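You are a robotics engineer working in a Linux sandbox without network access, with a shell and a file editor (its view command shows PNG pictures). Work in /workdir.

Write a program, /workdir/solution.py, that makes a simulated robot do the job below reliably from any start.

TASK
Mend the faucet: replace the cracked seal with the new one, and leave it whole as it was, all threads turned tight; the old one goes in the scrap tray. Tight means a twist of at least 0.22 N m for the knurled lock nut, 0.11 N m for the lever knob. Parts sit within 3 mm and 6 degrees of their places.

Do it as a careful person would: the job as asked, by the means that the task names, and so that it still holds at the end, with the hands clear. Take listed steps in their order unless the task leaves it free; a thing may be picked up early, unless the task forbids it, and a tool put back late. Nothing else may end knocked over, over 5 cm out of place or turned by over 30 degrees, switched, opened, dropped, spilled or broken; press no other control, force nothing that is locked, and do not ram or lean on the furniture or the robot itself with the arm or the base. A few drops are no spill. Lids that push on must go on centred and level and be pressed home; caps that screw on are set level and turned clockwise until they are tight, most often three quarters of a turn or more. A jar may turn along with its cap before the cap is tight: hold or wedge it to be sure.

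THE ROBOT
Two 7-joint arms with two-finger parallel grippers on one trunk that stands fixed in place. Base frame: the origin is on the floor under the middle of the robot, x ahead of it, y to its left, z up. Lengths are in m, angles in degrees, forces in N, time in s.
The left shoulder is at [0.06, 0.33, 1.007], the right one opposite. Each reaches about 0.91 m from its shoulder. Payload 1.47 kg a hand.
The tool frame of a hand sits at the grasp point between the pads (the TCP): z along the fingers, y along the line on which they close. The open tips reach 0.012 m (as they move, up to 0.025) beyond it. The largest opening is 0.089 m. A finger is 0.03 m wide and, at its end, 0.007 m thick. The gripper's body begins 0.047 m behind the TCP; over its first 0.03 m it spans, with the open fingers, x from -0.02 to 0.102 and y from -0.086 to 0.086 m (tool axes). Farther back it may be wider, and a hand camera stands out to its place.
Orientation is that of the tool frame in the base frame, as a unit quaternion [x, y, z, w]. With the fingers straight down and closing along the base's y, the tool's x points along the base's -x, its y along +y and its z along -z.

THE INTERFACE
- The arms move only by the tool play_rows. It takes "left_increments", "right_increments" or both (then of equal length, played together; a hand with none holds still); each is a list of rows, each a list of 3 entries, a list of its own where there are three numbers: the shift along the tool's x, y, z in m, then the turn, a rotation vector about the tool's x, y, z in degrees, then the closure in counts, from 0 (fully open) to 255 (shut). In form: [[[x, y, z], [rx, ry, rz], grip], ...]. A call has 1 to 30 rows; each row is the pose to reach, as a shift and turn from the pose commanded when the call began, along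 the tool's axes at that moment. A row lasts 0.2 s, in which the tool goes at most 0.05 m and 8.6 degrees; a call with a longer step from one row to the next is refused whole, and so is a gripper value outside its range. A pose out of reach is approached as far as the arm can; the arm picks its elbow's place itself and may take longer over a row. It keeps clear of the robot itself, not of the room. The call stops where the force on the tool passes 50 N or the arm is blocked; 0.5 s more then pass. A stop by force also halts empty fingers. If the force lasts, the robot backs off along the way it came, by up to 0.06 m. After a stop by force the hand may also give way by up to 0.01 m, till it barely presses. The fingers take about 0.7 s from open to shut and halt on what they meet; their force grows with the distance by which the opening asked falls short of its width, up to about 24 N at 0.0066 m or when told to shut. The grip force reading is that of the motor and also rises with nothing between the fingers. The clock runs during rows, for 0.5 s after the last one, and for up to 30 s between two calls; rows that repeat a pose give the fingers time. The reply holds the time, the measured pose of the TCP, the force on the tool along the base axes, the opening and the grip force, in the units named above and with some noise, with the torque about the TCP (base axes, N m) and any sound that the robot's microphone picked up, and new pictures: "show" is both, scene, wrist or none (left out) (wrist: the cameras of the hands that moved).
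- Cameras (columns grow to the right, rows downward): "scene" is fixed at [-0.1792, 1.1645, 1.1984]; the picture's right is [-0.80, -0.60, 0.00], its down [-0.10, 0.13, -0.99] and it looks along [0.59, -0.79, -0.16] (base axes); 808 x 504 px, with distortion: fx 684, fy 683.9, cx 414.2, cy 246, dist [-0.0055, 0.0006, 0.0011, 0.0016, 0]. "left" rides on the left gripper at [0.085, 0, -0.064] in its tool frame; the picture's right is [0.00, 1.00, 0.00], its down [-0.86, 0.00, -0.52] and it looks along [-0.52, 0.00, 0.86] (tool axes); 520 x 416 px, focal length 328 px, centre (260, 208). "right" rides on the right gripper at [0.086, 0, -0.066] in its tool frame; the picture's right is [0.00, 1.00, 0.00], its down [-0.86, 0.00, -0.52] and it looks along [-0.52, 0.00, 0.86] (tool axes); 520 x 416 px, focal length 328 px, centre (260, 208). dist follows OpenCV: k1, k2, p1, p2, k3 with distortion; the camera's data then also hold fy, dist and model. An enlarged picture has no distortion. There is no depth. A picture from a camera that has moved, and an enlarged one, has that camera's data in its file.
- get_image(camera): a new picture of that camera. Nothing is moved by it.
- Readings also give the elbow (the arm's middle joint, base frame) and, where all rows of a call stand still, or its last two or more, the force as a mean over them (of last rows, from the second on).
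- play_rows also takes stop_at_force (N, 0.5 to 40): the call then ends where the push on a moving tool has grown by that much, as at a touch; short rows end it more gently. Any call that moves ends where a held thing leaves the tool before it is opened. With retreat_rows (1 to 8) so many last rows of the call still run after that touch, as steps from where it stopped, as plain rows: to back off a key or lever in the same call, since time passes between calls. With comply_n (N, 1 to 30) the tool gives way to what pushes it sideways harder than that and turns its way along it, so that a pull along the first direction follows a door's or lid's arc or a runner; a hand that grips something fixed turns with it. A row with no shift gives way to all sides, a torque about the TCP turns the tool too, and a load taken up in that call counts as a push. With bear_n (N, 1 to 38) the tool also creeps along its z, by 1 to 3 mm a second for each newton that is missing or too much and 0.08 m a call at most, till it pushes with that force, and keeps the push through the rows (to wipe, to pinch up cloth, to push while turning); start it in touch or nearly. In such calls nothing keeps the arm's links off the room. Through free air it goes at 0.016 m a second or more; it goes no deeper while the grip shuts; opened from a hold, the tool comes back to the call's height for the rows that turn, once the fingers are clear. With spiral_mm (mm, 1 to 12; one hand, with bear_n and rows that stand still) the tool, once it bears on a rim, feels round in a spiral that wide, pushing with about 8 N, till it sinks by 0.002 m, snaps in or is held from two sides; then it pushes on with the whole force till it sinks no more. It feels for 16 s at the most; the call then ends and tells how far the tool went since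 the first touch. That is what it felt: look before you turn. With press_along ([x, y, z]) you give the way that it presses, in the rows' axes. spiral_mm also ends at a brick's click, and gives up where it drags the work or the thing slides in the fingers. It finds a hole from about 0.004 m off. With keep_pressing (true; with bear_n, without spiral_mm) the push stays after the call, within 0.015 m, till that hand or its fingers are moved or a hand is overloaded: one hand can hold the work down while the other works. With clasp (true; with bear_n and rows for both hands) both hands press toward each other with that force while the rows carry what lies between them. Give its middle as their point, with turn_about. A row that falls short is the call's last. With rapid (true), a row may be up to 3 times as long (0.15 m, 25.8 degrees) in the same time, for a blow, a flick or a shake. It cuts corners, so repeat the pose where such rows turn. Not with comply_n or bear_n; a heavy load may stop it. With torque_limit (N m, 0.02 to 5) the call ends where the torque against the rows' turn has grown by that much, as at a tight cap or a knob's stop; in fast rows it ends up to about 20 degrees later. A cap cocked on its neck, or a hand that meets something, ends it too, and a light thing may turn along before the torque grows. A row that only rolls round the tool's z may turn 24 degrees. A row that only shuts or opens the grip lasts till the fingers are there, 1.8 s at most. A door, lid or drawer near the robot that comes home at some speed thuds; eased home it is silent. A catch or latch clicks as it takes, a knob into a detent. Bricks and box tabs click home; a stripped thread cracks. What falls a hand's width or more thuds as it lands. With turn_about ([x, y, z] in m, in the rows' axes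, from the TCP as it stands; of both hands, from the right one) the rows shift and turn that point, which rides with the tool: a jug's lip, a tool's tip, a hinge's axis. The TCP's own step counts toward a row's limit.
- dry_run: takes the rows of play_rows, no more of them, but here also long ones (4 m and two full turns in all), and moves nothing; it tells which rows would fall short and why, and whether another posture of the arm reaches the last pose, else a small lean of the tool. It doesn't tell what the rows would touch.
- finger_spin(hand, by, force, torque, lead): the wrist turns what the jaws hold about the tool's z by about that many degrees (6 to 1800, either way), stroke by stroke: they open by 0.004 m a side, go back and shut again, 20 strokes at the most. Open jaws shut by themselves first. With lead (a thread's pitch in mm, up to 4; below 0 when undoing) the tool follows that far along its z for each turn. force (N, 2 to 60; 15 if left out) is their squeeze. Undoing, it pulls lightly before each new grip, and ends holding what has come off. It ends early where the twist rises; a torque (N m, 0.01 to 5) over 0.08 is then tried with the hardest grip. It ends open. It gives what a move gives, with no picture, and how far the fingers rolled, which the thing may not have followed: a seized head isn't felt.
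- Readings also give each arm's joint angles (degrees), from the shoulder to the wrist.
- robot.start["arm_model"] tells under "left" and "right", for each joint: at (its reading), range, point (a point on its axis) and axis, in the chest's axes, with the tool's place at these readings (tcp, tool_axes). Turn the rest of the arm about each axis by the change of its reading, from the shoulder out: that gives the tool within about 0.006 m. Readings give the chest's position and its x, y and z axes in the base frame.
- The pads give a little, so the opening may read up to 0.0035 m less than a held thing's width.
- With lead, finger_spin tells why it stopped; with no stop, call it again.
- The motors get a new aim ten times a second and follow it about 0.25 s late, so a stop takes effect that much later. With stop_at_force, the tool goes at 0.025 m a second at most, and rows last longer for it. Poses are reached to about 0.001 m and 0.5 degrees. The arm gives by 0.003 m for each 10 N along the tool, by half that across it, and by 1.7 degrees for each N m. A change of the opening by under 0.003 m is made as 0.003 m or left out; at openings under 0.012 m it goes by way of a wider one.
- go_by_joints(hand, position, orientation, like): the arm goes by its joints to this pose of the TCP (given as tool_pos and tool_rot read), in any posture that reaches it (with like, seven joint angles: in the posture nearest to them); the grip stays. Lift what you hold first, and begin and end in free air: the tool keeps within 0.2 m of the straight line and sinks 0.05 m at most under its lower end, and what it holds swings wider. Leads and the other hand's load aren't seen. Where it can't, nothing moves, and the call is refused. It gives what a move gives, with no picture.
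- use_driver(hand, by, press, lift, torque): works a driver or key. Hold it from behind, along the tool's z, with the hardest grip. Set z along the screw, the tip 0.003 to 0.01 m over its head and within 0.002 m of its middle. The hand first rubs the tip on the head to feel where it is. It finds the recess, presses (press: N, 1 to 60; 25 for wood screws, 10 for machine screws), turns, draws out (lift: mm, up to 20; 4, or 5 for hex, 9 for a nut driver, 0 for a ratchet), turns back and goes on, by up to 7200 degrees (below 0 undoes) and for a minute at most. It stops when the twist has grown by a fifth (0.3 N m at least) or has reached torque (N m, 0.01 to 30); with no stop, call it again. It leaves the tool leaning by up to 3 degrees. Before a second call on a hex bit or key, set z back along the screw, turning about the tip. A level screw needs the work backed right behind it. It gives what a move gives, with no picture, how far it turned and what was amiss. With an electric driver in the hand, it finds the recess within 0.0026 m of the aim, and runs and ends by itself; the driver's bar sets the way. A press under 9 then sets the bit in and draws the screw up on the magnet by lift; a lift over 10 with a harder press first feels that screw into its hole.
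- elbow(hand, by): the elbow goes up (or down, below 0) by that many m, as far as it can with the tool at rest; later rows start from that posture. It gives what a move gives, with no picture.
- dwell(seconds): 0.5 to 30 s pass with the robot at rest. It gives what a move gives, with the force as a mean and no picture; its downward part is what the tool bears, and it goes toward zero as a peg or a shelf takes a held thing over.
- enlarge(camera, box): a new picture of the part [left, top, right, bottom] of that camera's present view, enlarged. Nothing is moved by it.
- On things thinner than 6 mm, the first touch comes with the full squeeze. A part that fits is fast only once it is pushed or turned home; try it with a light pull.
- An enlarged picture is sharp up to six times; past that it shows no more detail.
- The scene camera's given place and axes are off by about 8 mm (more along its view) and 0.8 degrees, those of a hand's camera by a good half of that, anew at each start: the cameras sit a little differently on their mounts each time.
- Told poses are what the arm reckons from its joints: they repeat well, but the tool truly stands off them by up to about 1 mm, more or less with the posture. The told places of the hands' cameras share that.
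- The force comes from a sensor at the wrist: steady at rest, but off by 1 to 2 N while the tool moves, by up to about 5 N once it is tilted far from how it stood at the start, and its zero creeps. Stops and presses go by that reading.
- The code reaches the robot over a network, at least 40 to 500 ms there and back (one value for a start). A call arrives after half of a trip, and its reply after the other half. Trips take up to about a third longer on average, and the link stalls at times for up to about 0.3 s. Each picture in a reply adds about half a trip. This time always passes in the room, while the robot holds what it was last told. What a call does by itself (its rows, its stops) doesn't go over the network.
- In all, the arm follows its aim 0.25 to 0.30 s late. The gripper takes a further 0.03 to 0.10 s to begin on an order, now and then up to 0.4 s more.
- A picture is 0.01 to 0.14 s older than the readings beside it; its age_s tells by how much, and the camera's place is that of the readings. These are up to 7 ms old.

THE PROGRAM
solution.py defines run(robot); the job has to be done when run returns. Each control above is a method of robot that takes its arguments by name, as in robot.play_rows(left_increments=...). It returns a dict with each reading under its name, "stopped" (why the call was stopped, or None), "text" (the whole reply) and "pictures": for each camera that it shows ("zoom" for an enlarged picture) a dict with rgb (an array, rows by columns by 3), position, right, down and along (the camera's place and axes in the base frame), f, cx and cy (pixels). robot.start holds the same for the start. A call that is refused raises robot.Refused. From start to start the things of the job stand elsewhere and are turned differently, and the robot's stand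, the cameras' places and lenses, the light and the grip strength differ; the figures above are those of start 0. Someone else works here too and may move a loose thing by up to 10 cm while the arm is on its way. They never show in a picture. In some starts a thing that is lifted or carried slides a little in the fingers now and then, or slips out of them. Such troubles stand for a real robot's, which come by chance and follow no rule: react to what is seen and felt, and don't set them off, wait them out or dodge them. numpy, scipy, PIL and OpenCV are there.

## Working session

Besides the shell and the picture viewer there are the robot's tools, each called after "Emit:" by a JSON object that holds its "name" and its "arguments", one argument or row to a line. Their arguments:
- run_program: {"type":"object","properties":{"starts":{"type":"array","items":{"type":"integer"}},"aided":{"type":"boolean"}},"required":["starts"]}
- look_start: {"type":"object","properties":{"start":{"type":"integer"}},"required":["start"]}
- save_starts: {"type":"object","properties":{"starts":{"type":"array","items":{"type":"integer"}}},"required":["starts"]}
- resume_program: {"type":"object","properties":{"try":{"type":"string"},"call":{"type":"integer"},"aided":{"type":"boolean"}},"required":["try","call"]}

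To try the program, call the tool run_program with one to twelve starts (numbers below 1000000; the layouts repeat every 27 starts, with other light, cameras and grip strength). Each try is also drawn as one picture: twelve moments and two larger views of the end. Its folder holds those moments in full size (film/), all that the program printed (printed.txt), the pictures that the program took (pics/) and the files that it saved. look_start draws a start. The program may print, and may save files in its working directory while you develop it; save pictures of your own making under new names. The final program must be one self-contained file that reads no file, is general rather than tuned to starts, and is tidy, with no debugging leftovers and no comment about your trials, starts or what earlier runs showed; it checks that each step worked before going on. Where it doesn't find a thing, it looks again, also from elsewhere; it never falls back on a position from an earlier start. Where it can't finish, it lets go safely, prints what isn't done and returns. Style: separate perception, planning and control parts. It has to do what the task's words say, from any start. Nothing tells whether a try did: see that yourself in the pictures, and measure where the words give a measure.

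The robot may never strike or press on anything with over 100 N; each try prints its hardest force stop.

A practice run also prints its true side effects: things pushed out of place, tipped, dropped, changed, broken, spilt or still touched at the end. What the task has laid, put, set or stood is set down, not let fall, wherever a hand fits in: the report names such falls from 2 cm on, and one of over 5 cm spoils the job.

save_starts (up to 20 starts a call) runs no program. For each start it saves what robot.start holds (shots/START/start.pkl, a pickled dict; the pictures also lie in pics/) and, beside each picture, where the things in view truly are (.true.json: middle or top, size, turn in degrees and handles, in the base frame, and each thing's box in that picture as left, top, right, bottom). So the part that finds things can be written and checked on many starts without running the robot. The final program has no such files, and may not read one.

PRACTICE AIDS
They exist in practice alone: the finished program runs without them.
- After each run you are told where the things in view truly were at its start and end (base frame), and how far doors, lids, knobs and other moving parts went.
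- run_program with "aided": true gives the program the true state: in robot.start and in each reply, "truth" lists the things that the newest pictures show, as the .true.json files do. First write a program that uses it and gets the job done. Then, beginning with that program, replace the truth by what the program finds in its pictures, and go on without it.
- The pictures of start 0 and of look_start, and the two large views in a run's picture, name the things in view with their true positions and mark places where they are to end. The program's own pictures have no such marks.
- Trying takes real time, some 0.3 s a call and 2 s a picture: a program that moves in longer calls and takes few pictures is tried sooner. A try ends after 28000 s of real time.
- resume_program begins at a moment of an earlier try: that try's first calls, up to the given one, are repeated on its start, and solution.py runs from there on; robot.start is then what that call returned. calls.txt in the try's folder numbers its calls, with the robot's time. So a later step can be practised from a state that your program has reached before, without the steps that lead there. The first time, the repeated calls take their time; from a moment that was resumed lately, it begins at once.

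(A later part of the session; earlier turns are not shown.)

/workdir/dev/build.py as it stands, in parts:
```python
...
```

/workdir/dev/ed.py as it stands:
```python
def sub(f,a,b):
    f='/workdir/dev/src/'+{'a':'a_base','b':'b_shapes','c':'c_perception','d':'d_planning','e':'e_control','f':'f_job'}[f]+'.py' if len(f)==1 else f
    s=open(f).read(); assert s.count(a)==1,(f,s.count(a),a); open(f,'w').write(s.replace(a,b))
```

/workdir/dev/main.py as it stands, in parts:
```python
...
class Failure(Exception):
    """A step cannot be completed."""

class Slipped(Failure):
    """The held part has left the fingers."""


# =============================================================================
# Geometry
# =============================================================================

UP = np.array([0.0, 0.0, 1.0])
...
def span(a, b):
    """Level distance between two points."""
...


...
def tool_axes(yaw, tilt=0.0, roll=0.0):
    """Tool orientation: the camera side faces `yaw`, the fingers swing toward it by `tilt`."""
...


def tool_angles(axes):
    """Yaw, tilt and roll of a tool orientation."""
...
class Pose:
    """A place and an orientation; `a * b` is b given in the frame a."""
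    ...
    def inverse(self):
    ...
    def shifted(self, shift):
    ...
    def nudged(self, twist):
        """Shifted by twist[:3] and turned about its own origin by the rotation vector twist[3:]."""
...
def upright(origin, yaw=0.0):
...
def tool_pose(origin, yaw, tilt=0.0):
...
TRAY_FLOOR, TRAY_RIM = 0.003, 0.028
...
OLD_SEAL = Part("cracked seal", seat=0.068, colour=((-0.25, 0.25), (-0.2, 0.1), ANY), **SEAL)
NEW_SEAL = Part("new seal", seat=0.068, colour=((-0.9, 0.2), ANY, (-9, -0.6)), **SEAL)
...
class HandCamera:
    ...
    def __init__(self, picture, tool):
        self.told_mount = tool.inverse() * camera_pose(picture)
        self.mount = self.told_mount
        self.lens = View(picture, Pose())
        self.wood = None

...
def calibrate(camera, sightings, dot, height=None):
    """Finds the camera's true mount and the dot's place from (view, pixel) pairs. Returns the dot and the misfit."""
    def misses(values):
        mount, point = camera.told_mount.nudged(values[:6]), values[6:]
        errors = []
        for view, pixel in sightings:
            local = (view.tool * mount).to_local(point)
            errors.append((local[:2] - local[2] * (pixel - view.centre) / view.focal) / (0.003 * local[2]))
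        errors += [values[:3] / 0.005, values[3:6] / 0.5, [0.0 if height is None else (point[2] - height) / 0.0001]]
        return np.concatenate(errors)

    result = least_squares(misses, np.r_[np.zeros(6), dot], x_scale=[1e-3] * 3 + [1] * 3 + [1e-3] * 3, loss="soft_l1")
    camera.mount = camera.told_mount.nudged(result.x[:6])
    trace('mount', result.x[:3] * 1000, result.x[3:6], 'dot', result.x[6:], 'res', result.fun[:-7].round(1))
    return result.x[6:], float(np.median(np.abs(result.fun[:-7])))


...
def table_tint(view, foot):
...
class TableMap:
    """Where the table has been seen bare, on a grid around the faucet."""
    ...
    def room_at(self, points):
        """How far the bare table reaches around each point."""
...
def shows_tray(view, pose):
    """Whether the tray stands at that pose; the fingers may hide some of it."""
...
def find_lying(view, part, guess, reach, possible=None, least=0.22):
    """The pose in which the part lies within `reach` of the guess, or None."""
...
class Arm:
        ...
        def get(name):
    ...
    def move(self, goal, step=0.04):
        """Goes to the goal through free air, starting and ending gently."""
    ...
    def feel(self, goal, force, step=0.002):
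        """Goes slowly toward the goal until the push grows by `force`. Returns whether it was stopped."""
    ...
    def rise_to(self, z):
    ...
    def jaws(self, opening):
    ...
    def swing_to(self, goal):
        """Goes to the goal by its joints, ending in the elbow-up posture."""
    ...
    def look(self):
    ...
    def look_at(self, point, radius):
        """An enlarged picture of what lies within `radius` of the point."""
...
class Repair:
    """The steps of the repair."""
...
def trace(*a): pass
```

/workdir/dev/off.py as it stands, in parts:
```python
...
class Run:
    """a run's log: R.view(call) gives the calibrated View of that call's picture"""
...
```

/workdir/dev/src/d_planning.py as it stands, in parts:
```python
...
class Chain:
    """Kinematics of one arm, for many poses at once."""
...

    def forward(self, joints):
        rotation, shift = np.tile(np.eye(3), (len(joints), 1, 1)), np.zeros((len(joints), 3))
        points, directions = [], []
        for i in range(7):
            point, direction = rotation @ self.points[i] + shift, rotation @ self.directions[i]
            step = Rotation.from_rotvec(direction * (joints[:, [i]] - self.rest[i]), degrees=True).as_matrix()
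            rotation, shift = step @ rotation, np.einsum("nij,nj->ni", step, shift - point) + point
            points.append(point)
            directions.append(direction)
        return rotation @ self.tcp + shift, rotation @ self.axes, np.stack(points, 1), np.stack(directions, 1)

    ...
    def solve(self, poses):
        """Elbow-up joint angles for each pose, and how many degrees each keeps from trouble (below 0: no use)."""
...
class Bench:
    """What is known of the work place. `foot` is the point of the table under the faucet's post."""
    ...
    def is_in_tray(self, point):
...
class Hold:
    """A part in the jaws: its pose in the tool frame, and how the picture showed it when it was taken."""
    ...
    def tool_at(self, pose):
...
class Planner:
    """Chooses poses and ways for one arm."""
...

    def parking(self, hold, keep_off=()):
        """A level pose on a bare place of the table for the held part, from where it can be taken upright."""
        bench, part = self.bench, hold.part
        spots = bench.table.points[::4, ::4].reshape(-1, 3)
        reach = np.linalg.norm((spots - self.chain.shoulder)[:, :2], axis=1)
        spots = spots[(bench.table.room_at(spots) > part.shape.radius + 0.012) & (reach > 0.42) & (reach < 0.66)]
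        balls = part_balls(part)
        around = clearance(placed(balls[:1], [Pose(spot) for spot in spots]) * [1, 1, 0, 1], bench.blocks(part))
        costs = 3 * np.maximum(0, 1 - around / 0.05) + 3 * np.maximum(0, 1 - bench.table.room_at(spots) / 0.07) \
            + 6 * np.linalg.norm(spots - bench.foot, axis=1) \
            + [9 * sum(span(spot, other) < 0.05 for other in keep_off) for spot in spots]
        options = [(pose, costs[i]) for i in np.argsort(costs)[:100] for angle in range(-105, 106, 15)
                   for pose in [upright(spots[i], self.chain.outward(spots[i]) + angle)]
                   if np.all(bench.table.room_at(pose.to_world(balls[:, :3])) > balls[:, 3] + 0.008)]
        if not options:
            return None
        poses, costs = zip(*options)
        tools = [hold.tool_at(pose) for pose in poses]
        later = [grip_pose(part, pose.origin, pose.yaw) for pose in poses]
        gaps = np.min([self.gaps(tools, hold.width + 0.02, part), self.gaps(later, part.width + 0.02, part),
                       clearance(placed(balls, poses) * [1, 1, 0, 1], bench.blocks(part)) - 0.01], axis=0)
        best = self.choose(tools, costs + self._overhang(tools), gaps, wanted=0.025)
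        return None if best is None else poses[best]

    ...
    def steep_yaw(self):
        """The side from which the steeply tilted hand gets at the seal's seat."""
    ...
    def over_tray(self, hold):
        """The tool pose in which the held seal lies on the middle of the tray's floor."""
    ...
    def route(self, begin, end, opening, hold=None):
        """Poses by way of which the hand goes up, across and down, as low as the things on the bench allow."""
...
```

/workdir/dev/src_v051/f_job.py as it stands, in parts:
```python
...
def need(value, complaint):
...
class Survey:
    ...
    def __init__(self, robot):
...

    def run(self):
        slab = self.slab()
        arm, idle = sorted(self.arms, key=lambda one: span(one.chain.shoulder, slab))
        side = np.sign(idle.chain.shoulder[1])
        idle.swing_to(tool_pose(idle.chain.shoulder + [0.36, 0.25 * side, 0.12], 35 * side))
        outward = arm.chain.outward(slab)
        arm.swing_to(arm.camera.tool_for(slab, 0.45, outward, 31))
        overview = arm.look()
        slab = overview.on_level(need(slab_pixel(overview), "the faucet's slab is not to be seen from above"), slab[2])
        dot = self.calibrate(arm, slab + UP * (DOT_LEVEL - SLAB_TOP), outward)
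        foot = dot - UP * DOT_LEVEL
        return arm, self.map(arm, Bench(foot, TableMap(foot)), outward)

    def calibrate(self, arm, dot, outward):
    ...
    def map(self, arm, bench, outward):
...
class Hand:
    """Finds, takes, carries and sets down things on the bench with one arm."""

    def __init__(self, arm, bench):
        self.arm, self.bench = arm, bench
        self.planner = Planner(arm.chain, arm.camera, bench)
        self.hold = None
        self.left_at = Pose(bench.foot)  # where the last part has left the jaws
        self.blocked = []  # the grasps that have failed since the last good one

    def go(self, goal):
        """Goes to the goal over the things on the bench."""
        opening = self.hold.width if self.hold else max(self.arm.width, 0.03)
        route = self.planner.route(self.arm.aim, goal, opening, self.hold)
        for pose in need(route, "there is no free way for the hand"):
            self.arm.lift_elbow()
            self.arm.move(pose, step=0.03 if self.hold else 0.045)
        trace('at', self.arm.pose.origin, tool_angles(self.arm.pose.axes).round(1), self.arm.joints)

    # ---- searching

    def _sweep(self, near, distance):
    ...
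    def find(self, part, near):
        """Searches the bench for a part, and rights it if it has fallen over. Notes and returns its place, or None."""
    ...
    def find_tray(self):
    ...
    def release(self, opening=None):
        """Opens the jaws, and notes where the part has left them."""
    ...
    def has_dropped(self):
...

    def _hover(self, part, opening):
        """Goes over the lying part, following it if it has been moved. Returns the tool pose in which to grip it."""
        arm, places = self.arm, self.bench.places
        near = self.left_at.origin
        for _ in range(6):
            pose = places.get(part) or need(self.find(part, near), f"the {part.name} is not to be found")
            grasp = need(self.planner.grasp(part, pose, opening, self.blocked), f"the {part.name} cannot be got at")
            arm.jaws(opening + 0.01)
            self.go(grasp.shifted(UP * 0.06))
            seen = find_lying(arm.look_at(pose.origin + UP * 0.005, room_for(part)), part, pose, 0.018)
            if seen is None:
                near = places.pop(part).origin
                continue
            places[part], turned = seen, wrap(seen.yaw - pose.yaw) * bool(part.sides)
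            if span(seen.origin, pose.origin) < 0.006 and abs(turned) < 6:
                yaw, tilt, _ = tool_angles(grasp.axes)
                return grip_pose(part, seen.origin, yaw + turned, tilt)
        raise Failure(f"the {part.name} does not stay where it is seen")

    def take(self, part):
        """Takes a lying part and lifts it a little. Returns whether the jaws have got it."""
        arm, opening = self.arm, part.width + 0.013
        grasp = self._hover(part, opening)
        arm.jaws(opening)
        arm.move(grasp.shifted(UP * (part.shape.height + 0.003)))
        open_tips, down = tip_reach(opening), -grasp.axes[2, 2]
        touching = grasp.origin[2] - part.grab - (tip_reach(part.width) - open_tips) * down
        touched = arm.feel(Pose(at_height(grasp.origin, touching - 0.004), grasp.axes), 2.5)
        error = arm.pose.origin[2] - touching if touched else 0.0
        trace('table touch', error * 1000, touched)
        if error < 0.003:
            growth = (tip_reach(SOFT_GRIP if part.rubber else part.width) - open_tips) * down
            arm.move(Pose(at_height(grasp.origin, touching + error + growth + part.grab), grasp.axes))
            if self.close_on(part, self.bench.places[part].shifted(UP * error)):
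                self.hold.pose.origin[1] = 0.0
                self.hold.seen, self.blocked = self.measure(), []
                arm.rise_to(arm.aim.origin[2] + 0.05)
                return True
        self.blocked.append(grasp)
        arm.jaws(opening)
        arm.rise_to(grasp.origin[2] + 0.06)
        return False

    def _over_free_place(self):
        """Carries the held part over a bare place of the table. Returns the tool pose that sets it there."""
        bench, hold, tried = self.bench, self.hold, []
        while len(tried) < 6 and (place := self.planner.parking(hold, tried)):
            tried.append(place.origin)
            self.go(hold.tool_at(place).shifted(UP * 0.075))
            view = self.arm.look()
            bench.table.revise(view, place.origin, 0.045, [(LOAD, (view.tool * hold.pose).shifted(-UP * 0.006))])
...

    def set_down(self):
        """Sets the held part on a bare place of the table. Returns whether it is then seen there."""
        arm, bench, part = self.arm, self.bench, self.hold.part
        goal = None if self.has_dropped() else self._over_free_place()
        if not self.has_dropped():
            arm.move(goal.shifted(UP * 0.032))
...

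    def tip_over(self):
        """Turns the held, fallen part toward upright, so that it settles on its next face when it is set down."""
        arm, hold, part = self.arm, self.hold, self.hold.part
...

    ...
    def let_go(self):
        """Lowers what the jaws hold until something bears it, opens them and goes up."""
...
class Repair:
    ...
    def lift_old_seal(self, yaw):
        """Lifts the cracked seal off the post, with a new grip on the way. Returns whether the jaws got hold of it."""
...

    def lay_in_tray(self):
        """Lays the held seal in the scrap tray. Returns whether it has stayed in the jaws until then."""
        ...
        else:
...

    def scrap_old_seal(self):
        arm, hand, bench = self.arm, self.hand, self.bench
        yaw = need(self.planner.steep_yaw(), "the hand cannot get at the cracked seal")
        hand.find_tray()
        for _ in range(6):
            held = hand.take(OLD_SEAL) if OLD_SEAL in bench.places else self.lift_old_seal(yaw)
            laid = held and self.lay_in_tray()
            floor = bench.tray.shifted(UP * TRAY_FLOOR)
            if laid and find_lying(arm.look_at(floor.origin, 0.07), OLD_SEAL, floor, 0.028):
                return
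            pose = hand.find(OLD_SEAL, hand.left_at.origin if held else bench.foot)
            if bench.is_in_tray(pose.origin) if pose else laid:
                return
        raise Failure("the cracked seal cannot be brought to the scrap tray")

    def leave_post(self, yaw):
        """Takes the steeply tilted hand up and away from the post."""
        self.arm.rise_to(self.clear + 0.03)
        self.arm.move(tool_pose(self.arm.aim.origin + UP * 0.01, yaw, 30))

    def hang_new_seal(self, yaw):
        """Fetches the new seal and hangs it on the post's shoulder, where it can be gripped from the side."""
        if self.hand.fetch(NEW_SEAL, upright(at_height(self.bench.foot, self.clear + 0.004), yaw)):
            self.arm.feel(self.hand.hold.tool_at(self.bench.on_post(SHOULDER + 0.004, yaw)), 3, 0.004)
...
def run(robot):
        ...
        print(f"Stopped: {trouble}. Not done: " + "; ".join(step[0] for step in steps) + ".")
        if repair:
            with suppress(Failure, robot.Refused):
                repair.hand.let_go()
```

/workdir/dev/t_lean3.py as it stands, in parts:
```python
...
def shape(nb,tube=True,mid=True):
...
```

```bash
cd /workdir/dev; cat > e2.py <<'E'
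from ed import sub
sub('a','''class Slipped(Failure):
    """The held part has left the fingers."""
''','''class Slipped(Failure):
    """The held part has left the fingers."""


class OutOfReach(Failure):
    """This arm cannot get to the place."""
''')
sub('c','''        self.mount = self.told_mount
        self.lens''','''        self.mount = self.told_mount
        self.error = 0.008  # how far off it may see a near thing
        self.lens''')
sub('c','''    camera.mount = camera.told_mount.nudged(result.x[:6])
''','''    camera.mount, camera.error = camera.told_mount.nudged(result.x[:6]), 0.0
''')
sub('d','''    def forward(self, joints):
''','''    def waiting_pose(self):
        """Where the hand is out of the other one's way."""
        side = np.sign(self.shoulder[1])
        return tool_pose(self.shoulder + [0.36, 0.25 * side, 0.12], 35 * side)

    def forward(self, joints):
''')
sub('d','''    def parking(self, hold, keep_off=()):
        """A level pose on a bare place of the table for the held part, from where it can be taken upright."""
        bench, part = self.bench, hold.part
        spots = bench.table.points[::4, ::4].reshape(-1, 3)
        reach = np.linalg.norm((spots - self.chain.shoulder)[:, :2], axis=1)
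        spots = spots[(bench.table.room_at(spots) > part.shape.radius + 0.012) & (reach > 0.42) & (reach < 0.66)]
''','''    def parking(self, hold, taker, keep_off=()):
        """A level pose on a bare place of the table for the held part, where the arm `taker` can take it upright."""
        bench, part = self.bench, hold.part
        spots = bench.table.points[::4, ::4].reshape(-1, 3)
        own, other = (np.linalg.norm((spots - chain.shoulder)[:, :2], axis=1) for chain in (self.chain, taker))
        spots = spots[(bench.table.room_at(spots) > part.shape.radius + 0.012) & (own > 0.42) & (own < 0.66)
                      & (other > 0.42) & (other < 0.72)]
''')
sub('f','''        side = np.sign(idle.chain.shoulder[1])
        idle.swing_to(tool_pose(idle.chain.shoulder + [0.36, 0.25 * side, 0.12], 35 * side))
''','''        glimpse = idle.look()
        idle.swing_to(idle.chain.waiting_pose())
''')
sub('f','''        return arm, self.map(arm, Bench(foot, TableMap(foot)), outward)
''','''        idle.camera.wood = table_tint(glimpse, foot)
        return arm, idle, self.map(arm, Bench(foot, TableMap(foot)), outward)
''')
sub('f','''    def run(self):
        slab = self.slab()
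''','''    def run(self):
        """Returns the arm that is to do the work, the other one, and the bench."""
        slab = self.slab()
''')
sub('f','''        self.blocked = []  # the grasps that have failed since the last good one

    def go(self, goal):
        """Goes to the goal over the things on the bench."""
        opening''','''        self.blocked = []  # the grasps that have failed since the last good one
        self.other, self.waiting = None, False

    def go(self, goal):
        """Goes to the goal, once the other hand has made way."""
        if not self.other.waiting:
            self.other.travel(self.other.arm.chain.waiting_pose())
        self.waiting, self.other.waiting = False, True
        self.travel(goal)

    def travel(self, goal):
        """Goes to the goal over the things on the bench."""
        opening''')
sub('f','''    def _hover(self, part, opening):
        """Goes over the lying part, following it if it has been moved. Returns the tool pose in which to grip it."""
        arm, places = self.arm, self.bench.places
        near = self.left_at.origin
        for _ in range(6):
            pose = places.get(part) or need(self.find(part, near), f"the {part.name} is not to be found")
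            grasp = need(self.planner.grasp(part, pose, opening, self.blocked), f"the {part.name} cannot be got at")
            arm.jaws(opening + 0.01)
''','''    def opening_for(self, part):
        return part.width + 0.013 + 2 * self.arm.camera.error

    def _hover(self, part):
        """Goes over the lying part, following it if it has been moved. Returns the tool pose in which to grip it."""
        arm, places, opening = self.arm, self.bench.places, self.opening_for(part)
        near = self.left_at.origin
        for _ in range(6):
            pose = places.get(part) or need(self.find(part, near), f"the {part.name} is not to be found")
            grasp = self.planner.grasp(part, pose, opening, self.blocked)
            if grasp is None:
                near = self.other.pass_over(part)
                continue
            arm.jaws(opening + 0.01)
''')
sub('f','''        arm, opening = self.arm, part.width + 0.013
        grasp = self._hover(part, opening)
''','''        arm, opening = self.arm, self.opening_for(part)
        grasp = self._hover(part)
''')
sub('f','''    def _over_free_place(self):
''','''    def _over_free_place(self, taker):
''')
sub('f','''self.planner.parking(hold, tried))''','''self.planner.parking(hold, taker.arm.chain, tried))''')
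sub('f','''    def set_down(self):
        """Sets the held part on a bare place of the table. Returns whether it is then seen there."""
        arm, bench, part = self.arm, self.bench, self.hold.part
        goal = None if self.has_dropped() else self._over_free_place()
''','''    def set_down(self, taker=None):
        """Sets the held part on the bare table, for this hand or the `taker`. Returns whether it is then seen there."""
        arm, bench, part = self.arm, self.bench, self.hold.part
        goal = None if self.has_dropped() else self._over_free_place(taker or self)
''')
old=open('src/f_job.py').read()
i,j=old.index('    def lay_in_tray(self):'),old.index('    def leave_post(self, yaw):')
sub('f',old[i:j],'''    def scrap_old_seal(self):
        """Brings the cracked seal to the tray: by way of the table and the other hand, if the tray is too far off."""
        bench, scrapper = self.bench, self.hand
        yaw = need(self.planner.steep_yaw(), "the hand cannot get at the cracked seal")
        self.hand.find_tray()
        for _ in range(7):
            hand = scrapper if OLD_SEAL in bench.places else self.hand
            held = hand.take(OLD_SEAL) if OLD_SEAL in bench.places else self.lift_old_seal(yaw)
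            try:
                laid = held and hand.lay_in_tray()
            except OutOfReach:
                laid, scrapper = False, hand.other
                if hand.set_down(scrapper):
                    continue
            floor = bench.tray.shifted(UP * TRAY_FLOOR)
            if laid and find_lying(hand.arm.look_at(floor.origin, 0.07), OLD_SEAL, floor, 0.028):
                return
            pose = hand.find(OLD_SEAL, hand.left_at.origin if held else bench.foot)
            if bench.is_in_tray(pose.origin) if pose else laid:
                return
        raise Failure("the cracked seal cannot be brought to the scrap tray")

''')
sub('f','''    def tip_over(self):
''','''    def pass_over(self, part):
        """Brings a lying part to where the other hand can get at it. Returns where to look for it."""
        pose = self.bench.places[part]
        need(self.planner.grasp(part, pose, self.opening_for(part)), f"the {part.name} cannot be got at")
        if not self.take(part):
            return pose.origin
        self.set_down(self.other)
        return self.left_at.origin

    def lay_in_tray(self):
        """Lays the held seal in the scrap tray. Returns whether it has stayed in the jaws until then."""
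        arm, bench, unmoved = self.arm, self.bench, False
        for _ in range(5):
            if self.has_dropped():
                break
            if (goal := self.planner.over_tray(self.hold)) is None:
                raise OutOfReach("the scrap tray is out of reach")
            self.go(goal.shifted(UP * 0.13))
            if unmoved or shows_tray(arm.look(), bench.tray):
                arm.move(goal.shifted(UP * 0.04))
                arm.feel(goal.shifted(-UP * 0.012), 2, 0.003)
                trace('in tray', (arm.pose.origin - goal.origin) * 1000, arm.width, arm.joints)
                break
            before = bench.tray
            unmoved = span(self.find_tray().origin, before.origin) < 0.005 + arm.camera.error
        else:
            raise Failure("the scrap tray does not stay where it is seen")
        laid = not self.has_dropped()
        self.release(0.056)
        arm.rise_to(arm.aim.origin[2] + 0.08)
        return laid

    def tip_over(self):
''')
sub('f','''    def __init__(self, arm, bench):
        self.arm, self.bench = arm, bench
        self.hand = Hand(arm, bench)
''','''    def __init__(self, arm, idle_arm, bench):
        self.arm, self.bench = arm, bench
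        self.hand, helper = Hand(arm, bench), Hand(idle_arm, bench)
        self.hand.other, helper.other, helper.waiting = helper, self.hand, True
''')
sub('f','''        if repair:
            with suppress(Failure, robot.Refused):
                repair.hand.let_go()''','''        for hand in (repair.hand, repair.hand.other) if repair else ():
            with suppress(Failure, robot.Refused):
                hand.let_go()''')
E
python3 e2.py; python3 build.py; cat mkres.py; cat res_state.py | cut -c1-200; cat exp.py | head -40; grep -n "=====" /workdir/runs/051_start110/trace.txt /workdir/runs/051_start111/trace.txt | cut -c15-
```

```text
lines 2346
"""mkres.py run call: writes res_state.py (state of that run at the last step boundary <= call) for resume experiments"""
import sys,pickle,base64,glob,zlib
d=glob.glob(f'/workdir/runs/{sys.argv[1]}')[0]; call=int(sys.argv[2]); S=pickle.load(open(d+'/log.pkl','rb'))
start=S['log'][0][2]
if 'arm_model' not in start: raise SystemExit('resumed run')
start={k:v for k,v in start.items() if k!='truth'}
k=max(k for k in S['extra'] if k<=call); state=pickle.loads(S['extra'][k])
grip=[l[1]['left_increments'][-1][2] for l in S['log'][:call+1] if 'left_increments' in l[1]][-1]
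blob=base64.b64encode(zlib.compress(pickle.dumps((start,state,grip)))).decode()
open('res_state.py','w').write('''
def restore(robot):
    import pickle,base64,zlib,types
    start,d,grip=pickle.loads(zlib.decompress(base64.b64decode(%r)))
    for p in start['pictures'].values(): p['rgb']=np.zeros((416,520,3),np.uint8)
    arm=Arm(types.SimpleNamespace(start=start),d['side']); arm.robot=robot; arm.grip=grip
    arm.camera.mount=Pose(*d['mount']); arm.camera.wood=d['wood']
    arm.rest(); arm._resync()
    PARTS={p.name:p for p in (KNOB,LEVER,DOME,NUT,GLIDE,TOP_SEAL,OLD_SEAL,NEW_SEAL,SPOUT)}
    b=Bench(d['foot'],TableMap(d['foot']),*d['yaws'],d['peg'],d['tray'] and Pose(*d['tray']),{PARTS[k]:Pose(*v) for k,v in d['places'].items()})
    b.table.bare=d['bare']; b.table._update()
    repair=Repair(arm,b); steps=repair.steps()
    return repair,steps[[s[0] for s in steps].index(d['step']):]
def play_steps(steps):
    for name,step,*arguments in steps:
        trace('=====',name); step(*arguments)
'''%blob)
print(d,'step',state['step'],'from call',k,'grip',grip)

def restore(robot):
    import pickle,base64,zlib,types
    start,d,grip=pickle.loads(zlib.decompress(base64.b64decode('eJztmgl4FEUWx6chQQigXLKoCAMCRiQsh4KibkWiNBjuQ1mOnZ1kOpmRycwwByEIGtAkoKNyNKui+LkgagDxwA9RcXvkUFcMX0QUZFEDLGd2JV6sAuL2OWd3T/dMZ2bCvP/HF6q7
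    for p in start['pictures'].values(): p['rgb']=np.zeros((416,520,3),np.uint8)
    arm=Arm(types.SimpleNamespace(start=start),d['side']); arm.robot=robot; arm.grip=grip
    arm.camera.mount=Pose(*d['mount']); arm.camera.wood=d['wood']
    arm.rest(); arm._resync()
    PARTS={p.name:p for p in (KNOB,LEVER,DOME,NUT,GLIDE,TOP_SEAL,OLD_SEAL,NEW_SEAL,SPOUT)}
    b=Bench(d['foot'],TableMap(d['foot']),*d['yaws'],d['peg'],d['tray'] and Pose(*d['tray']),{PARTS[k]:Pose(*v) for k,v in d['places'].items()})
    b.table.bare=d['bare']; b.table._update()
    repair=Repair(arm,b); steps=repair.steps()
    return repair,steps[[s[0] for s in steps].index(d['step']):]
def play_steps(steps):
    for name,step,*arguments in steps:
        trace('=====',name); step(*arguments)

CAP=[1e9]
_read0=Arm._read
def _read1(s,r):
    r=_read0(s,r)
    if _S['n']>CAP[0]: CAP[0]=1e9; raise Failure('CAP')
    return r
Arm._read=_read1
def truth_of(hand,part):
    hand.arm.look()
    return ([t for t in _S["log"][-1][2]["truth"] if t["name"]==part.name]+[None])[0]
def flip(hand,part,form,pose):
    hand.bench.places.pop(part,None); hand.bench.places[form]=pose
    assert hand.take(form)
    trace('plain',hand.is_plain())
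    hand.tip_over(); hand.set_down(); hand.bench.places.pop(form,None)
    return hand.left_at.origin
def run(robot):
    repair, steps = restore(robot); hand, arm, bench = repair.hand, repair.arm, repair.bench
    for part,how in ((LEVER,'over'),(LEVER,'side'),(DOME,'over'),(NUT,'over')):
        trace('#########',part.name,how)
        if part not in bench.places: continue
        CAP[0]=_S['n']+(260 if part is KNOB else 150)
        pose=bench.places[part]
        try:
            if part is KNOB:
                p=flip(hand,part,replace(part),pose)
                form=next(filter(None,(hand._pick_out(part,view,point) for point,view in hand._sweep(p,.33))),None)
                trace('FORM',[part,*FALLEN[part]].index(form))
                pose=bench.places.pop(form)
                back=replace(form,shape=Turned(form.shape.shape,turn('z',180)@turn('y',83)))
                p=flip(hand,part,back,upright(pose.origin,pose.yaw+180))
            elif how=='side':
                p=flip(hand,part,replace(part,tipping=(0,58)),pose)
            elif part is LEVER:
                hand.take(part); hand.planner.parking_=hand.planner.parking
                hand.planner.parking=lambda hold,k: upright(pose.origin-[0.03,0.0,0],-75+180)
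                hand.set_down(); hand.planner.parking=hand.planner.parking_; pose=bench.places[part]
                p=flip(hand,part,replace(part,shape=Turned(part.shape,turn('z',180)),handle=-1,hook=.035,sides=(0,)),upright(pose.origin,pose.yaw+180))
            else: p=flip(hand,part,replace(part,hook=.0075),pose)
051_start110/trace.txt:30:[37 72s] ===== take off the lever knob
051_start110/trace.txt:63:[129 248s] ===== take off the faucet lever
051_start110/trace.txt:72:[152 287s] ===== take off the dome cover
051_start110/trace.txt:81:[175 330s] ===== take off the knurled lock nut
051_start110/trace.txt:120:[277 533s] ===== take off the glide ring
051_start110/trace.txt:130:[301 577s] ===== set the spout and its top seal on the peg
051_start110/trace.txt:155:[334 638s] ===== put the cracked seal in the scrap tray
051_start111/trace.txt:29:[36 68s] ===== take off the lever knob
051_start111/trace.txt:62:[134 244s] ===== take off the faucet lever
051_start111/trace.txt:73:[158 283s] ===== take off the dome cover
051_start111/trace.txt:82:[182 323s] ===== take off the knurled lock nut
051_start111/trace.txt:121:[277 506s] ===== take off the glide ring
051_start111/trace.txt:131:[300 548s] ===== set the spout and its top seal on the peg
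051_start111/trace.txt:156:[337 609s] ===== put the cracked seal in the scrap tray
051_start111/trace.txt:172:[375 675s] ===== fit the new seal
051_start111/trace.txt:203:[452 800s] ===== put back the spout and its top seal
051_start111/trace.txt:235:[493 869s] ===== put back the glide ring
051_start111/trace.txt:261:[542 947s] ===== put back the knurled lock nut
051_start111/trace.txt:293:[644 1203s] ===== put back the dome cover
051_start111/trace.txt:308:[674 1248s] ===== put back the faucet lever
051_start111/trace.txt:324:[702 1289s] ===== put back the lever knob
051_start111/trace.txt:348:[757 1481s] ===== take the hand clear
```

```bash
cd /workdir/dev; sed -i 's/    repair=Repair(arm,b); steps/    idle=Arm(types.SimpleNamespace(start=start),"right"); idle.robot=robot; idle.camera.wood=d["wood"]; idle.rest(); idle._resync()\n    repair=Repair(arm,idle,b); steps/' mkres.py
cat > exp2.py <<'E'
# experiment: make the working arm believe that the tray and the new seal are beyond it
_ot,_gr=Planner.over_tray,Planner.grasp
def _over_tray(s,hold): return None if s.chain.shoulder[1]>0 else _ot(s,hold)
_once=[]
def _grasp(s,part,pose,*a):
    if s.chain.shoulder[1]>0 and part is NEW_SEAL and not _once and pose.origin[1]<.06:
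        _once.append(1); trace('#### relay new seal'); return None
    return _gr(s,part,pose,*a)
Planner.over_tray,Planner.grasp=_over_tray,_grasp
_steps0=Repair.steps
def _cut(s):
    trace('wood',s.arm.camera.wood,s.hand.other.arm.camera.wood)
    return _steps0(s)[:8]
Repair.steps=_cut
E
cat build.py; python3 build.py exp2.py; python3 t_smoke.py 2>&1 | tail -3
```

```text
"""build.py [final] [job file]: concatenates src/*.py into ../solution.py (with the dev harness unless 'final')."""
import sys,glob,re
final='final' in sys.argv
extra=[a for a in sys.argv[1:] if a.endswith('.py')]
txt=''.join(open(f).read() for f in sorted(glob.glob('/workdir/dev/src/*.py')))
open('/workdir/dev/main.py','w').write(txt+'\n\ndef trace(*a): pass\n')
if final:
    txt='\n'.join(l for l in txt.split('\n') if not l.lstrip().startswith('trace(')).rstrip('\n')+'\n'
else:
    txt+='\n'+''.join(open(f).read() for f in extra)+open('/workdir/dev/harness.py').read()
open('/workdir/solution.py','w').write(txt)
compile(txt,'solution.py','exec'); print('lines',txt.count('\n'))
lines 2360
    h=Hold(NUT,grip_pose(NUT,np.zeros(3),0).inverse(),.05); print(P.parking(h).origin)
                                                                  ~~~~~~~~~^^^
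TypeError: Planner.parking() missing 1 required positional argument: 'taker'
```

```bash
cd /workdir/dev; sed -i 's/P.parking(h)/P.parking(h,ch)/' t_smoke.py; cat > t_relay.py <<'E'
from off import *
import time
for name in ['051_start110','051_start94','051_start111','051_start115','051_start109','051_start112','051_start116','051_start93','051_start108','051_start113']:
    R=Run(name); st=R.log[0][2]
    chest=Pose(st['chest position'],np.array(st['chest axes']).T); L,Q=(Chain(st['arm_model'][s],chest) for s in('left','right'))
    k=[k for k in R.S['extra'] if 'cracked' in pickle.loads(R.S['extra'][k])['step']][0]
    b=R.bench(k); PL,PR=Planner(L,R.cam,b),Planner(Q,R.cam,b)
    if b.tray is None: b.tray=R.bench(900).tray
    h=Hold(OLD_SEAL, Pose([0.003, 0, 0.016], tool_axes(0, 25).T),.026); t=time.time()
    p=PL.parking(h,Q)
    if p is None: print(name,'no parking'); continue
    b.places[OLD_SEAL]=p
    r0=PL.route(h.tool_at(p).shifted(UP*.08),L.waiting_pose(),.06)
    g=PR.grasp(OLD_SEAL,p,.08); r1=g and PR.route(Q.waiting_pose(),g.shifted(UP*.06),.088)
    h2=Hold(OLD_SEAL,g.inverse()*upright(p.origin,tool_angles(g.axes)[0]),.04); del b.places[OLD_SEAL]
    o=PR.over_tray(h2); r2=o and PR.route(g.shifted(UP*.05),o.shifted(UP*.13),.04,h2)
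    print(name,p.origin[:2].round(3),bool(r0),tool_angles(g.axes).round(),bool(r1),o and tool_angles(o.axes).round(),bool(r2),o and Q.solve([o])[1].round(),round(time.time()-t,1))
E
python3 t_relay.py
```

```text
051_start110 [ 0.555 -0.037] True [31.  0. -0.] True [25. 25. -0.] True [17.] 0.8
051_start94 [0.54  0.049] True [38.  0. -0.] True [ 9. 33. -0.] True [12.] 0.7
051_start111 [ 0.556 -0.092] True [26.  0. -0.] True [28. 15. -0.] True [26.] 0.9
051_start115 [0.486 0.244] True [53.  0. -0.] True [15.  5. -0.] True [16.] 1.0
051_start109 [ 0.502 -0.087] True [29.  0. -0.] True [25.  5. -0.] True [20.] 0.8
051_start112 [0.486 0.122] True [47.  0. -0.] True [40.  5. -0.] True [18.] 0.7
051_start116 [0.486 0.088] True [44.  0. -0.] True [36.  5. -0.] True [20.] 0.8
051_start93 [ 0.47  -0.186] True [19.  0. -0.] True [31.  5. -0.] True [14.] 0.8
051_start108 [ 0.486 -0.036] True [35.  0. -0.] True [38. 15. -0.] True [22.] 0.8
051_start113 [ 0.486 -0.17 ] True [21.  0. -0.] True [20.  5. -0.] True [18.] 0.9
```

Emit:
{"name": "run_program", "arguments": {
  "starts": [137,121,138,142,136,139,143,147],
  "aided": true
}}

```text
start 137: the program ran to its end; ended at 699 s after 381 calls; force stops 0; side effects: none; picture: runs/052_start137/film.png
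truly, at the start (base frame, m): new seal middle [0.627, 0.015, 0.744], turned -108.0 degrees; swivel spout middle [0.568, 0.198, 0.868], turned -25.0 degrees; blue top seal middle [0.643, 0.163, 0.871], turned -45.0 degrees; glide ring middle [0.643, 0.163, 0.88], turned -45.0 degrees; dome cover middle [0.644, 0.162, 0.905], turned -45.0 degrees; faucet lever middle [0.666, 0.14, 0.923], turned -45.0 degrees; knurled lock nut middle [0.644, 0.162, 0.891], turned -45.0 degrees; lever knob middle [0.644, 0.162, 0.943], turned -45.0 degrees; cracked seal middle [0.644, 0.162, 0.812], turned -45.0 degrees; scrap tray top [0.827, -0.057, 0.743], turned -45.0 degrees
truly, at the end (base frame, m): new seal middle [0.627, 0.015, 0.744], turned -108.0 degrees; swivel spout middle [0.546, 0.276, 0.802], turned 46.0 degrees; blue top seal middle [0.604, 0.335, 0.807], turned 26.0 degrees; glide ring middle [0.54, -0.023, 0.744], turned -61.0 degrees; dome cover middle [0.652, 0.458, 0.747], turned -17.0 degrees; faucet lever middle [0.478, 0.09, 0.751], turned -87.0 degrees; lever knob middle [0.54, 0.057, 0.75], turned -147.0 degrees; cracked seal middle [0.644, 0.163, 0.812], turned -57.0 degrees; scrap tray top [0.827, -0.057, 0.743], turned -45.0 degrees; faucet leaflet middle [0.91, 0.271, 0.873], turned -54.0 degrees; scrap tray middle [0.827, -0.057, 0.754], turned -45.0 degrees
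Stopped: there is no free place for the cracked seal. Not done: put the cracked seal in the scrap tray; fit the new seal.
calls 381 pics 32 sim 699.2 real 776 cpu 14

start 121: the program ran to its end; ended at 880 s after 475 calls; force stops 0; side effects: none; picture: runs/052_start121/film.png
truly, at the start (base frame, m): new seal middle [0.579, 0.13, 0.744], turned 75.0 degrees; swivel spout middle [0.568, 0.269, 0.868], turned -25.0 degrees; blue top seal middle [0.644, 0.233, 0.871], turned -45.0 degrees; glide ring middle [0.644, 0.233, 0.88], turned -45.0 degrees; dome cover middle [0.644, 0.233, 0.905], turned -45.0 degrees; faucet lever middle [0.666, 0.211, 0.923], turned -45.0 degrees; knurled lock nut middle [0.644, 0.233, 0.891], turned -45.0 degrees; lever knob middle [0.644, 0.233, 0.943], turned -45.0 degrees; cracked seal middle [0.644, 0.233, 0.812], turned -45.0 degrees; scrap tray top [0.827, 0.014, 0.743], turned -45.0 degrees
truly, at the end (base frame, m): new seal middle [0.643, 0.233, 0.812], turned 127.0 degrees; swivel spout middle [0.596, 0.49, 0.802], turned -84.0 degrees; blue top seal middle [0.605, 0.407, 0.807], turned -103.0 degrees; glide ring middle [0.506, 0.482, 0.744], turned -15.0 degrees; dome cover middle [0.476, 0.161, 0.747], turned -58.0 degrees; faucet lever middle [0.664, 0.036, 0.751], turned -26.0 degrees; knurled lock nut middle [0.699, 0.481, 0.746], turned 74.0 degrees; lever knob middle [0.715, 0.37, 0.75], turned -122.0 degrees; cracked seal middle [0.83, 0.016, 0.748], turned 154.0 degrees; scrap tray top [0.827, 0.014, 0.743], turned -45.0 degrees; scrap tray middle [0.827, 0.014, 0.754], turned -45.0 degrees; faucet leaflet middle [1.022, 0.279, 0.873], turned -55.0 degrees
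The faucet is mended.
calls 475 pics 43 sim 879.7 real 956 cpu 18

start 138: the program ran to its end; ended at 877 s after 355 calls; force stops 0; side effects: fc lever on the floor; picture: runs/052_start138/film.png
truly, at the start (base frame, m): new seal middle [0.676, -0.149, 0.744], turned 161.0 degrees; swivel spout middle [0.568, 0.127, 0.868], turned -25.0 degrees; blue top seal middle [0.643, 0.092, 0.871], turned -45.0 degrees; glide ring middle [0.643, 0.092, 0.88], turned -45.0 degrees; dome cover middle [0.643, 0.092, 0.905], turned -45.0 degrees; faucet lever middle [0.666, 0.07, 0.923], turned -45.0 degrees; knurled lock nut middle [0.643, 0.092, 0.891], turned -45.0 degrees; lever knob middle [0.643, 0.092, 0.943], turned -45.0 degrees; cracked seal middle [0.643, 0.092, 0.812], turned -45.0 degrees; scrap tray top [0.766, -0.036, 0.743], turned 162.0 degrees
truly, at the end (base frame, m): new seal middle [0.676, -0.149, 0.744], turned 161.0 degrees; swivel spout middle [0.568, 0.127, 0.868], turned -25.0 degrees; blue top seal middle [0.643, 0.092, 0.871], turned -45.0 degrees; glide ring middle [0.643, 0.092, 0.88], turned -45.0 degrees; dome cover middle [0.643, 0.092, 0.905], turned -45.0 degrees; faucet lever middle [0.145, -0.507, 0.01], turned 159.0 degrees; knurled lock nut middle [0.643, 0.092, 0.891], turned -45.0 degrees; lever knob middle [0.54, -0.013, 0.75], turned 30.0 degrees; cracked seal middle [0.643, 0.092, 0.812], turned -45.0 degrees; scrap tray top [0.766, -0.036, 0.743], turned 162.0 degrees; faucet leaflet middle [0.952, 0.139, 0.873], turned -45.0 degrees; scrap tray middle [0.766, -0.036, 0.754], turned 162.0 degrees; toe kick clip middle [0.983, -0.174, 0.75], turned -57.0 degrees; leg socket middle [0.903, -0.25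, 0.762], turned 45.0 degrees
Stopped: the faucet lever has been lost. Not done: take off the faucet lever; take off the dome cover; take off the knurled lock nut; take off the glide ring; set the spout and its top seal on the peg; put the cracked seal in the scrap tray; fit the new seal.
calls 355 pics 82 sim 876.9 real 848 cpu 152

start 142: the program ran to its end; ended at 939 s after 479 calls; force stops 0; side effects: none; picture: runs/052_start142/film.png
truly, at the start (base frame, m): new seal middle [0.607, 0.193, 0.744], turned -171.0 degrees; swivel spout middle [0.641, 0.138, 0.868], turned -70.0 degrees; blue top seal middle [0.67, 0.06, 0.871], turned -90.0 degrees; glide ring middle [0.67, 0.06, 0.88], turned -90.0 degrees; dome cover middle [0.67, 0.06, 0.905], turned -90.0 degrees; faucet lever middle [0.67, 0.029, 0.923], turned -90.0 degrees; knurled lock nut middle [0.67, 0.06, 0.891], turned -90.0 degrees; lever knob middle [0.67, 0.06, 0.943], turned -90.0 degrees; cracked seal middle [0.67, 0.06, 0.812], turned -90.0 degrees; scrap tray top [0.645, -0.225, 0.743], turned -90.0 degrees
truly, at the end (base frame, m): new seal middle [0.67, 0.061, 0.812], turned -104.0 degrees; swivel spout middle [0.751, 0.293, 0.801], turned -81.0 degrees; glide ring middle [0.502, -0.156, 0.744], turned -113.0 degrees; dome cover middle [0.502, 0.147, 0.747], turned -88.0 degrees; faucet lever middle [0.591, -0.095, 0.751], turned -39.0 degrees; knurled lock nut middle [0.678, 0.307, 0.746], turned -151.0 degrees; lever knob middle [0.519, 0.052, 0.75], turned 177.0 degrees; cracked seal middle [0.64, -0.227, 0.748], turned 127.0 degrees; scrap tray top [0.645, -0.225, 0.743], turned -90.0 degrees; scrap tray middle [0.645, -0.225, 0.754], turned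 -90.0 degrees; leg socket middle [0.51, -0.447, 0.762], turned 0.0 degrees; faucet leaflet middle [0.951, -0.165, 0.873], turned -88.0 degrees; cabinet floor panel middle [0.605, -0.672, 0.749], turned -90.0 degrees; leg socket middle [0.51, -0.365, 0.762], turned 0.0 degrees; leg socket middle [0.612, -0.447, 0.762], turned 0.0 degrees
The faucet is mended.
calls 479 pics 43 sim 939.0 real 1001 cpu 19

start 136: the program ran to its end; ended at 992 s after 522 calls; force stops 0; side effects: none; picture: runs/052_start136/film.png
truly, at the start (base frame, m): new seal middle [0.626, -0.004, 0.744], turned 81.0 degrees; swivel spout middle [0.641, 0.238, 0.868], turned -70.0 degrees; blue top seal middle [0.67, 0.16, 0.871], turned -90.0 degrees; glide ring middle [0.67, 0.16, 0.88], turned -90.0 degrees; dome cover middle [0.67, 0.16, 0.905], turned -90.0 degrees; faucet lever middle [0.67, 0.129, 0.923], turned -90.0 degrees; knurled lock nut middle [0.67, 0.16, 0.891], turned -90.0 degrees; lever knob middle [0.67, 0.16, 0.943], turned -90.0 degrees; cracked seal middle [0.67, 0.16, 0.812], turned -90.0 degrees; scrap tray top [0.645, -0.125, 0.743], turned -90.0 degrees
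truly, at the end (base frame, m): new seal middle [0.67, 0.16, 0.812], turned 166.0 degrees; swivel spout middle [0.737, 0.389, 0.802], turned -71.0 degrees; blue top seal middle [0.765, 0.31, 0.807], turned -90.0 degrees; glide ring middle [0.502, -0.072, 0.744], turned -115.0 degrees; faucet lever middle [0.524, 0.032, 0.751], turned -47.0 degrees; knurled lock nut middle [0.678, 0.407, 0.746], turned 27.0 degrees; lever knob middle [0.518, 0.151, 0.75], turned 175.0 degrees; cracked seal middle [0.645, -0.126, 0.748], turned 87.0 degrees; scrap tray top [0.645, -0.125, 0.743], turned -90.0 degrees; faucet leaflet middle [0.938, -0.012, 0.873], turned -73.0 degrees; scrap tray middle [0.645, -0.125, 0.754], turned -90.0 degrees; cabinet floor panel middle [0.605, -0.572, 0.749], turned -90.0 degrees; leg socket middle [0.51, -0.347, 0.762], turned 0.0 degrees
The faucet is mended.
calls 522 pics 46 sim 991.5 real 1028 cpu 20

start 139: the program ran to its end; ended at 1000 s after 546 calls; force stops 0; side effects: none; picture: runs/052_start139/film.png
truly, at the start (base frame, m): new seal middle [0.733, -0.009, 0.744], turned 0.0 degrees; swivel spout middle [0.641, 0.288, 0.868], turned -70.0 degrees; blue top seal middle [0.67, 0.21, 0.871], turned -90.0 degrees; glide ring middle [0.67, 0.21, 0.88], turned -90.0 degrees; dome cover middle [0.67, 0.21, 0.905], turned -90.0 degrees; faucet lever middle [0.67, 0.179, 0.923], turned -90.0 degrees; knurled lock nut middle [0.67, 0.21, 0.891], turned -90.0 degrees; lever knob middle [0.67, 0.21, 0.943], turned -90.0 degrees; cracked seal middle [0.67, 0.21, 0.812], turned -90.0 degrees; scrap tray top [0.557, 0.014, 0.743], turned -149.0 degrees
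truly, at the end (base frame, m): new seal middle [0.671, 0.21, 0.812], turned 35.0 degrees; swivel spout middle [0.736, 0.439, 0.802], turned -70.0 degrees; blue top seal middle [0.765, 0.36, 0.807], turned -89.0 degrees; dome cover middle [0.501, 0.281, 0.747], turned -100.0 degrees; lever knob middle [0.518, 0.186, 0.75], turned 175.0 degrees; cracked seal middle [0.557, 0.013, 0.748], turned 117.0 degrees; scrap tray top [0.557, 0.014, 0.743], turned -149.0 degrees; scrap tray middle [0.557, 0.014, 0.754], turned -149.0 degrees; faucet leaflet middle [0.925, 0.05, 0.873], turned -104.0 degrees; cabinet floor panel middle [0.605, -0.522, 0.749], turned -90.0 degrees; cabinet leg middle [0.655, -0.742, 0.787], turned -90.0 degrees
The faucet is mended.
calls 546 pics 50 sim 999.5 real 1073 cpu 21

start 143: the program ran to its end; ended at 1009 s after 527 calls; force stops 1, the hardest at 52 N; side effects: none; picture: runs/052_start143/film.png
truly, at the start (base frame, m): new seal middle [0.71, -0.048, 0.744], turned -90.0 degrees; swivel spout middle [0.641, 0.238, 0.868], turned -70.0 degrees; blue top seal middle [0.67, 0.16, 0.871], turned -90.0 degrees; glide ring middle [0.67, 0.16, 0.88], turned -90.0 degrees; dome cover middle [0.67, 0.16, 0.905], turned -90.0 degrees; faucet lever middle [0.67, 0.129, 0.923], turned -90.0 degrees; knurled lock nut middle [0.67, 0.16, 0.891], turned -90.0 degrees; lever knob middle [0.67, 0.16, 0.943], turned -90.0 degrees; cracked seal middle [0.67, 0.16, 0.812], turned -90.0 degrees; scrap tray top [0.594, -0.009, 0.743], turned 15.0 degrees; leg socket middle [0.51, -0.265, 0.762], turned 0.0 degrees; scrap tray middle [0.594, -0.009, 0.754], turned 15.0 degrees
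truly, at the end (base frame, m): new seal middle [0.67, 0.16, 0.812], turned -20.0 degrees; swivel spout middle [0.736, 0.389, 0.802], turned -70.0 degrees; blue top seal middle [0.765, 0.309, 0.808], turned -89.0 degrees; glide ring middle [0.486, -0.12, 0.744], turned -119.0 degrees; lever knob middle [0.518, 0.152, 0.75], turned 174.0 degrees; cracked seal middle [0.596, -0.008, 0.748], turned 111.0 degrees; scrap tray top [0.594, -0.009, 0.743], turned 15.0 degrees; scrap tray middle [0.594, -0.009, 0.754], turned 15.0 degrees; faucet leaflet middle [0.927, -0.103, 0.873], turned -93.0 degrees; cabinet floor panel middle [0.605, -0.572, 0.749], turned -90.0 degrees
Stopped: the arm was stopped on its way (stopped in row 2 (left hand): the force on the tool passed its limit at 52 N (the readings are from after the stop); the commanded pose is now the measured one). Not done: fit the new seal.
calls 527 pics 50 sim 1008.4 real 1040 cpu 21

start 147: the program ran to its end; ended at 1271 s after 633 calls; force stops 0; side effects: none; picture: runs/052_start147/film.png
truly, at the start (base frame, m): new seal middle [0.728, -0.046, 0.744], turned 178.0 degrees; swivel spout middle [0.641, 0.188, 0.868], turned -70.0 degrees; blue top seal middle [0.67, 0.11, 0.871], turned -90.0 degrees; glide ring middle [0.67, 0.11, 0.88], turned -90.0 degrees; dome cover middle [0.67, 0.11, 0.905], turned -90.0 degrees; faucet lever middle [0.67, 0.079, 0.923], turned -90.0 degrees; knurled lock nut middle [0.67, 0.11, 0.891], turned -90.0 degrees; lever knob middle [0.67, 0.11, 0.943], turned -90.0 degrees; cracked seal middle [0.67, 0.11, 0.812], turned -90.0 degrees; scrap tray top [0.573, -0.082, 0.743], turned 80.0 degrees
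truly, at the end (base frame, m): new seal middle [0.67, 0.111, 0.812], turned -51.0 degrees; swivel spout middle [0.751, 0.343, 0.801], turned -80.0 degrees; blue top seal middle [0.765, 0.261, 0.807], turned -102.0 degrees; glide ring middle [0.502, 0.294, 0.744], turned -28.0 degrees; dome cover middle [0.502, 0.198, 0.747], turned -101.0 degrees; faucet lever middle [0.71, 0.359, 0.751], turned 1.0 degrees; knurled lock nut middle [0.583, 0.39, 0.746], turned -3.0 degrees; lever knob middle [0.519, 0.101, 0.75], turned -9.0 degrees; cracked seal middle [0.575, -0.081, 0.748], turned 113.0 degrees; scrap tray top [0.573, -0.082, 0.743], turned 80.0 degrees; scrap tray middle [0.573, -0.082, 0.754], turned 80.0 degrees; leg socket middle [0.51, -0.397, 0.762], turned 0.0 degrees; cabinet floor panel middle [0.605, -0.622, 0.749], turned -90.0 degrees
The faucet is mended.
calls 633 pics 68 sim 1270.8 real 1595 cpu 32
```

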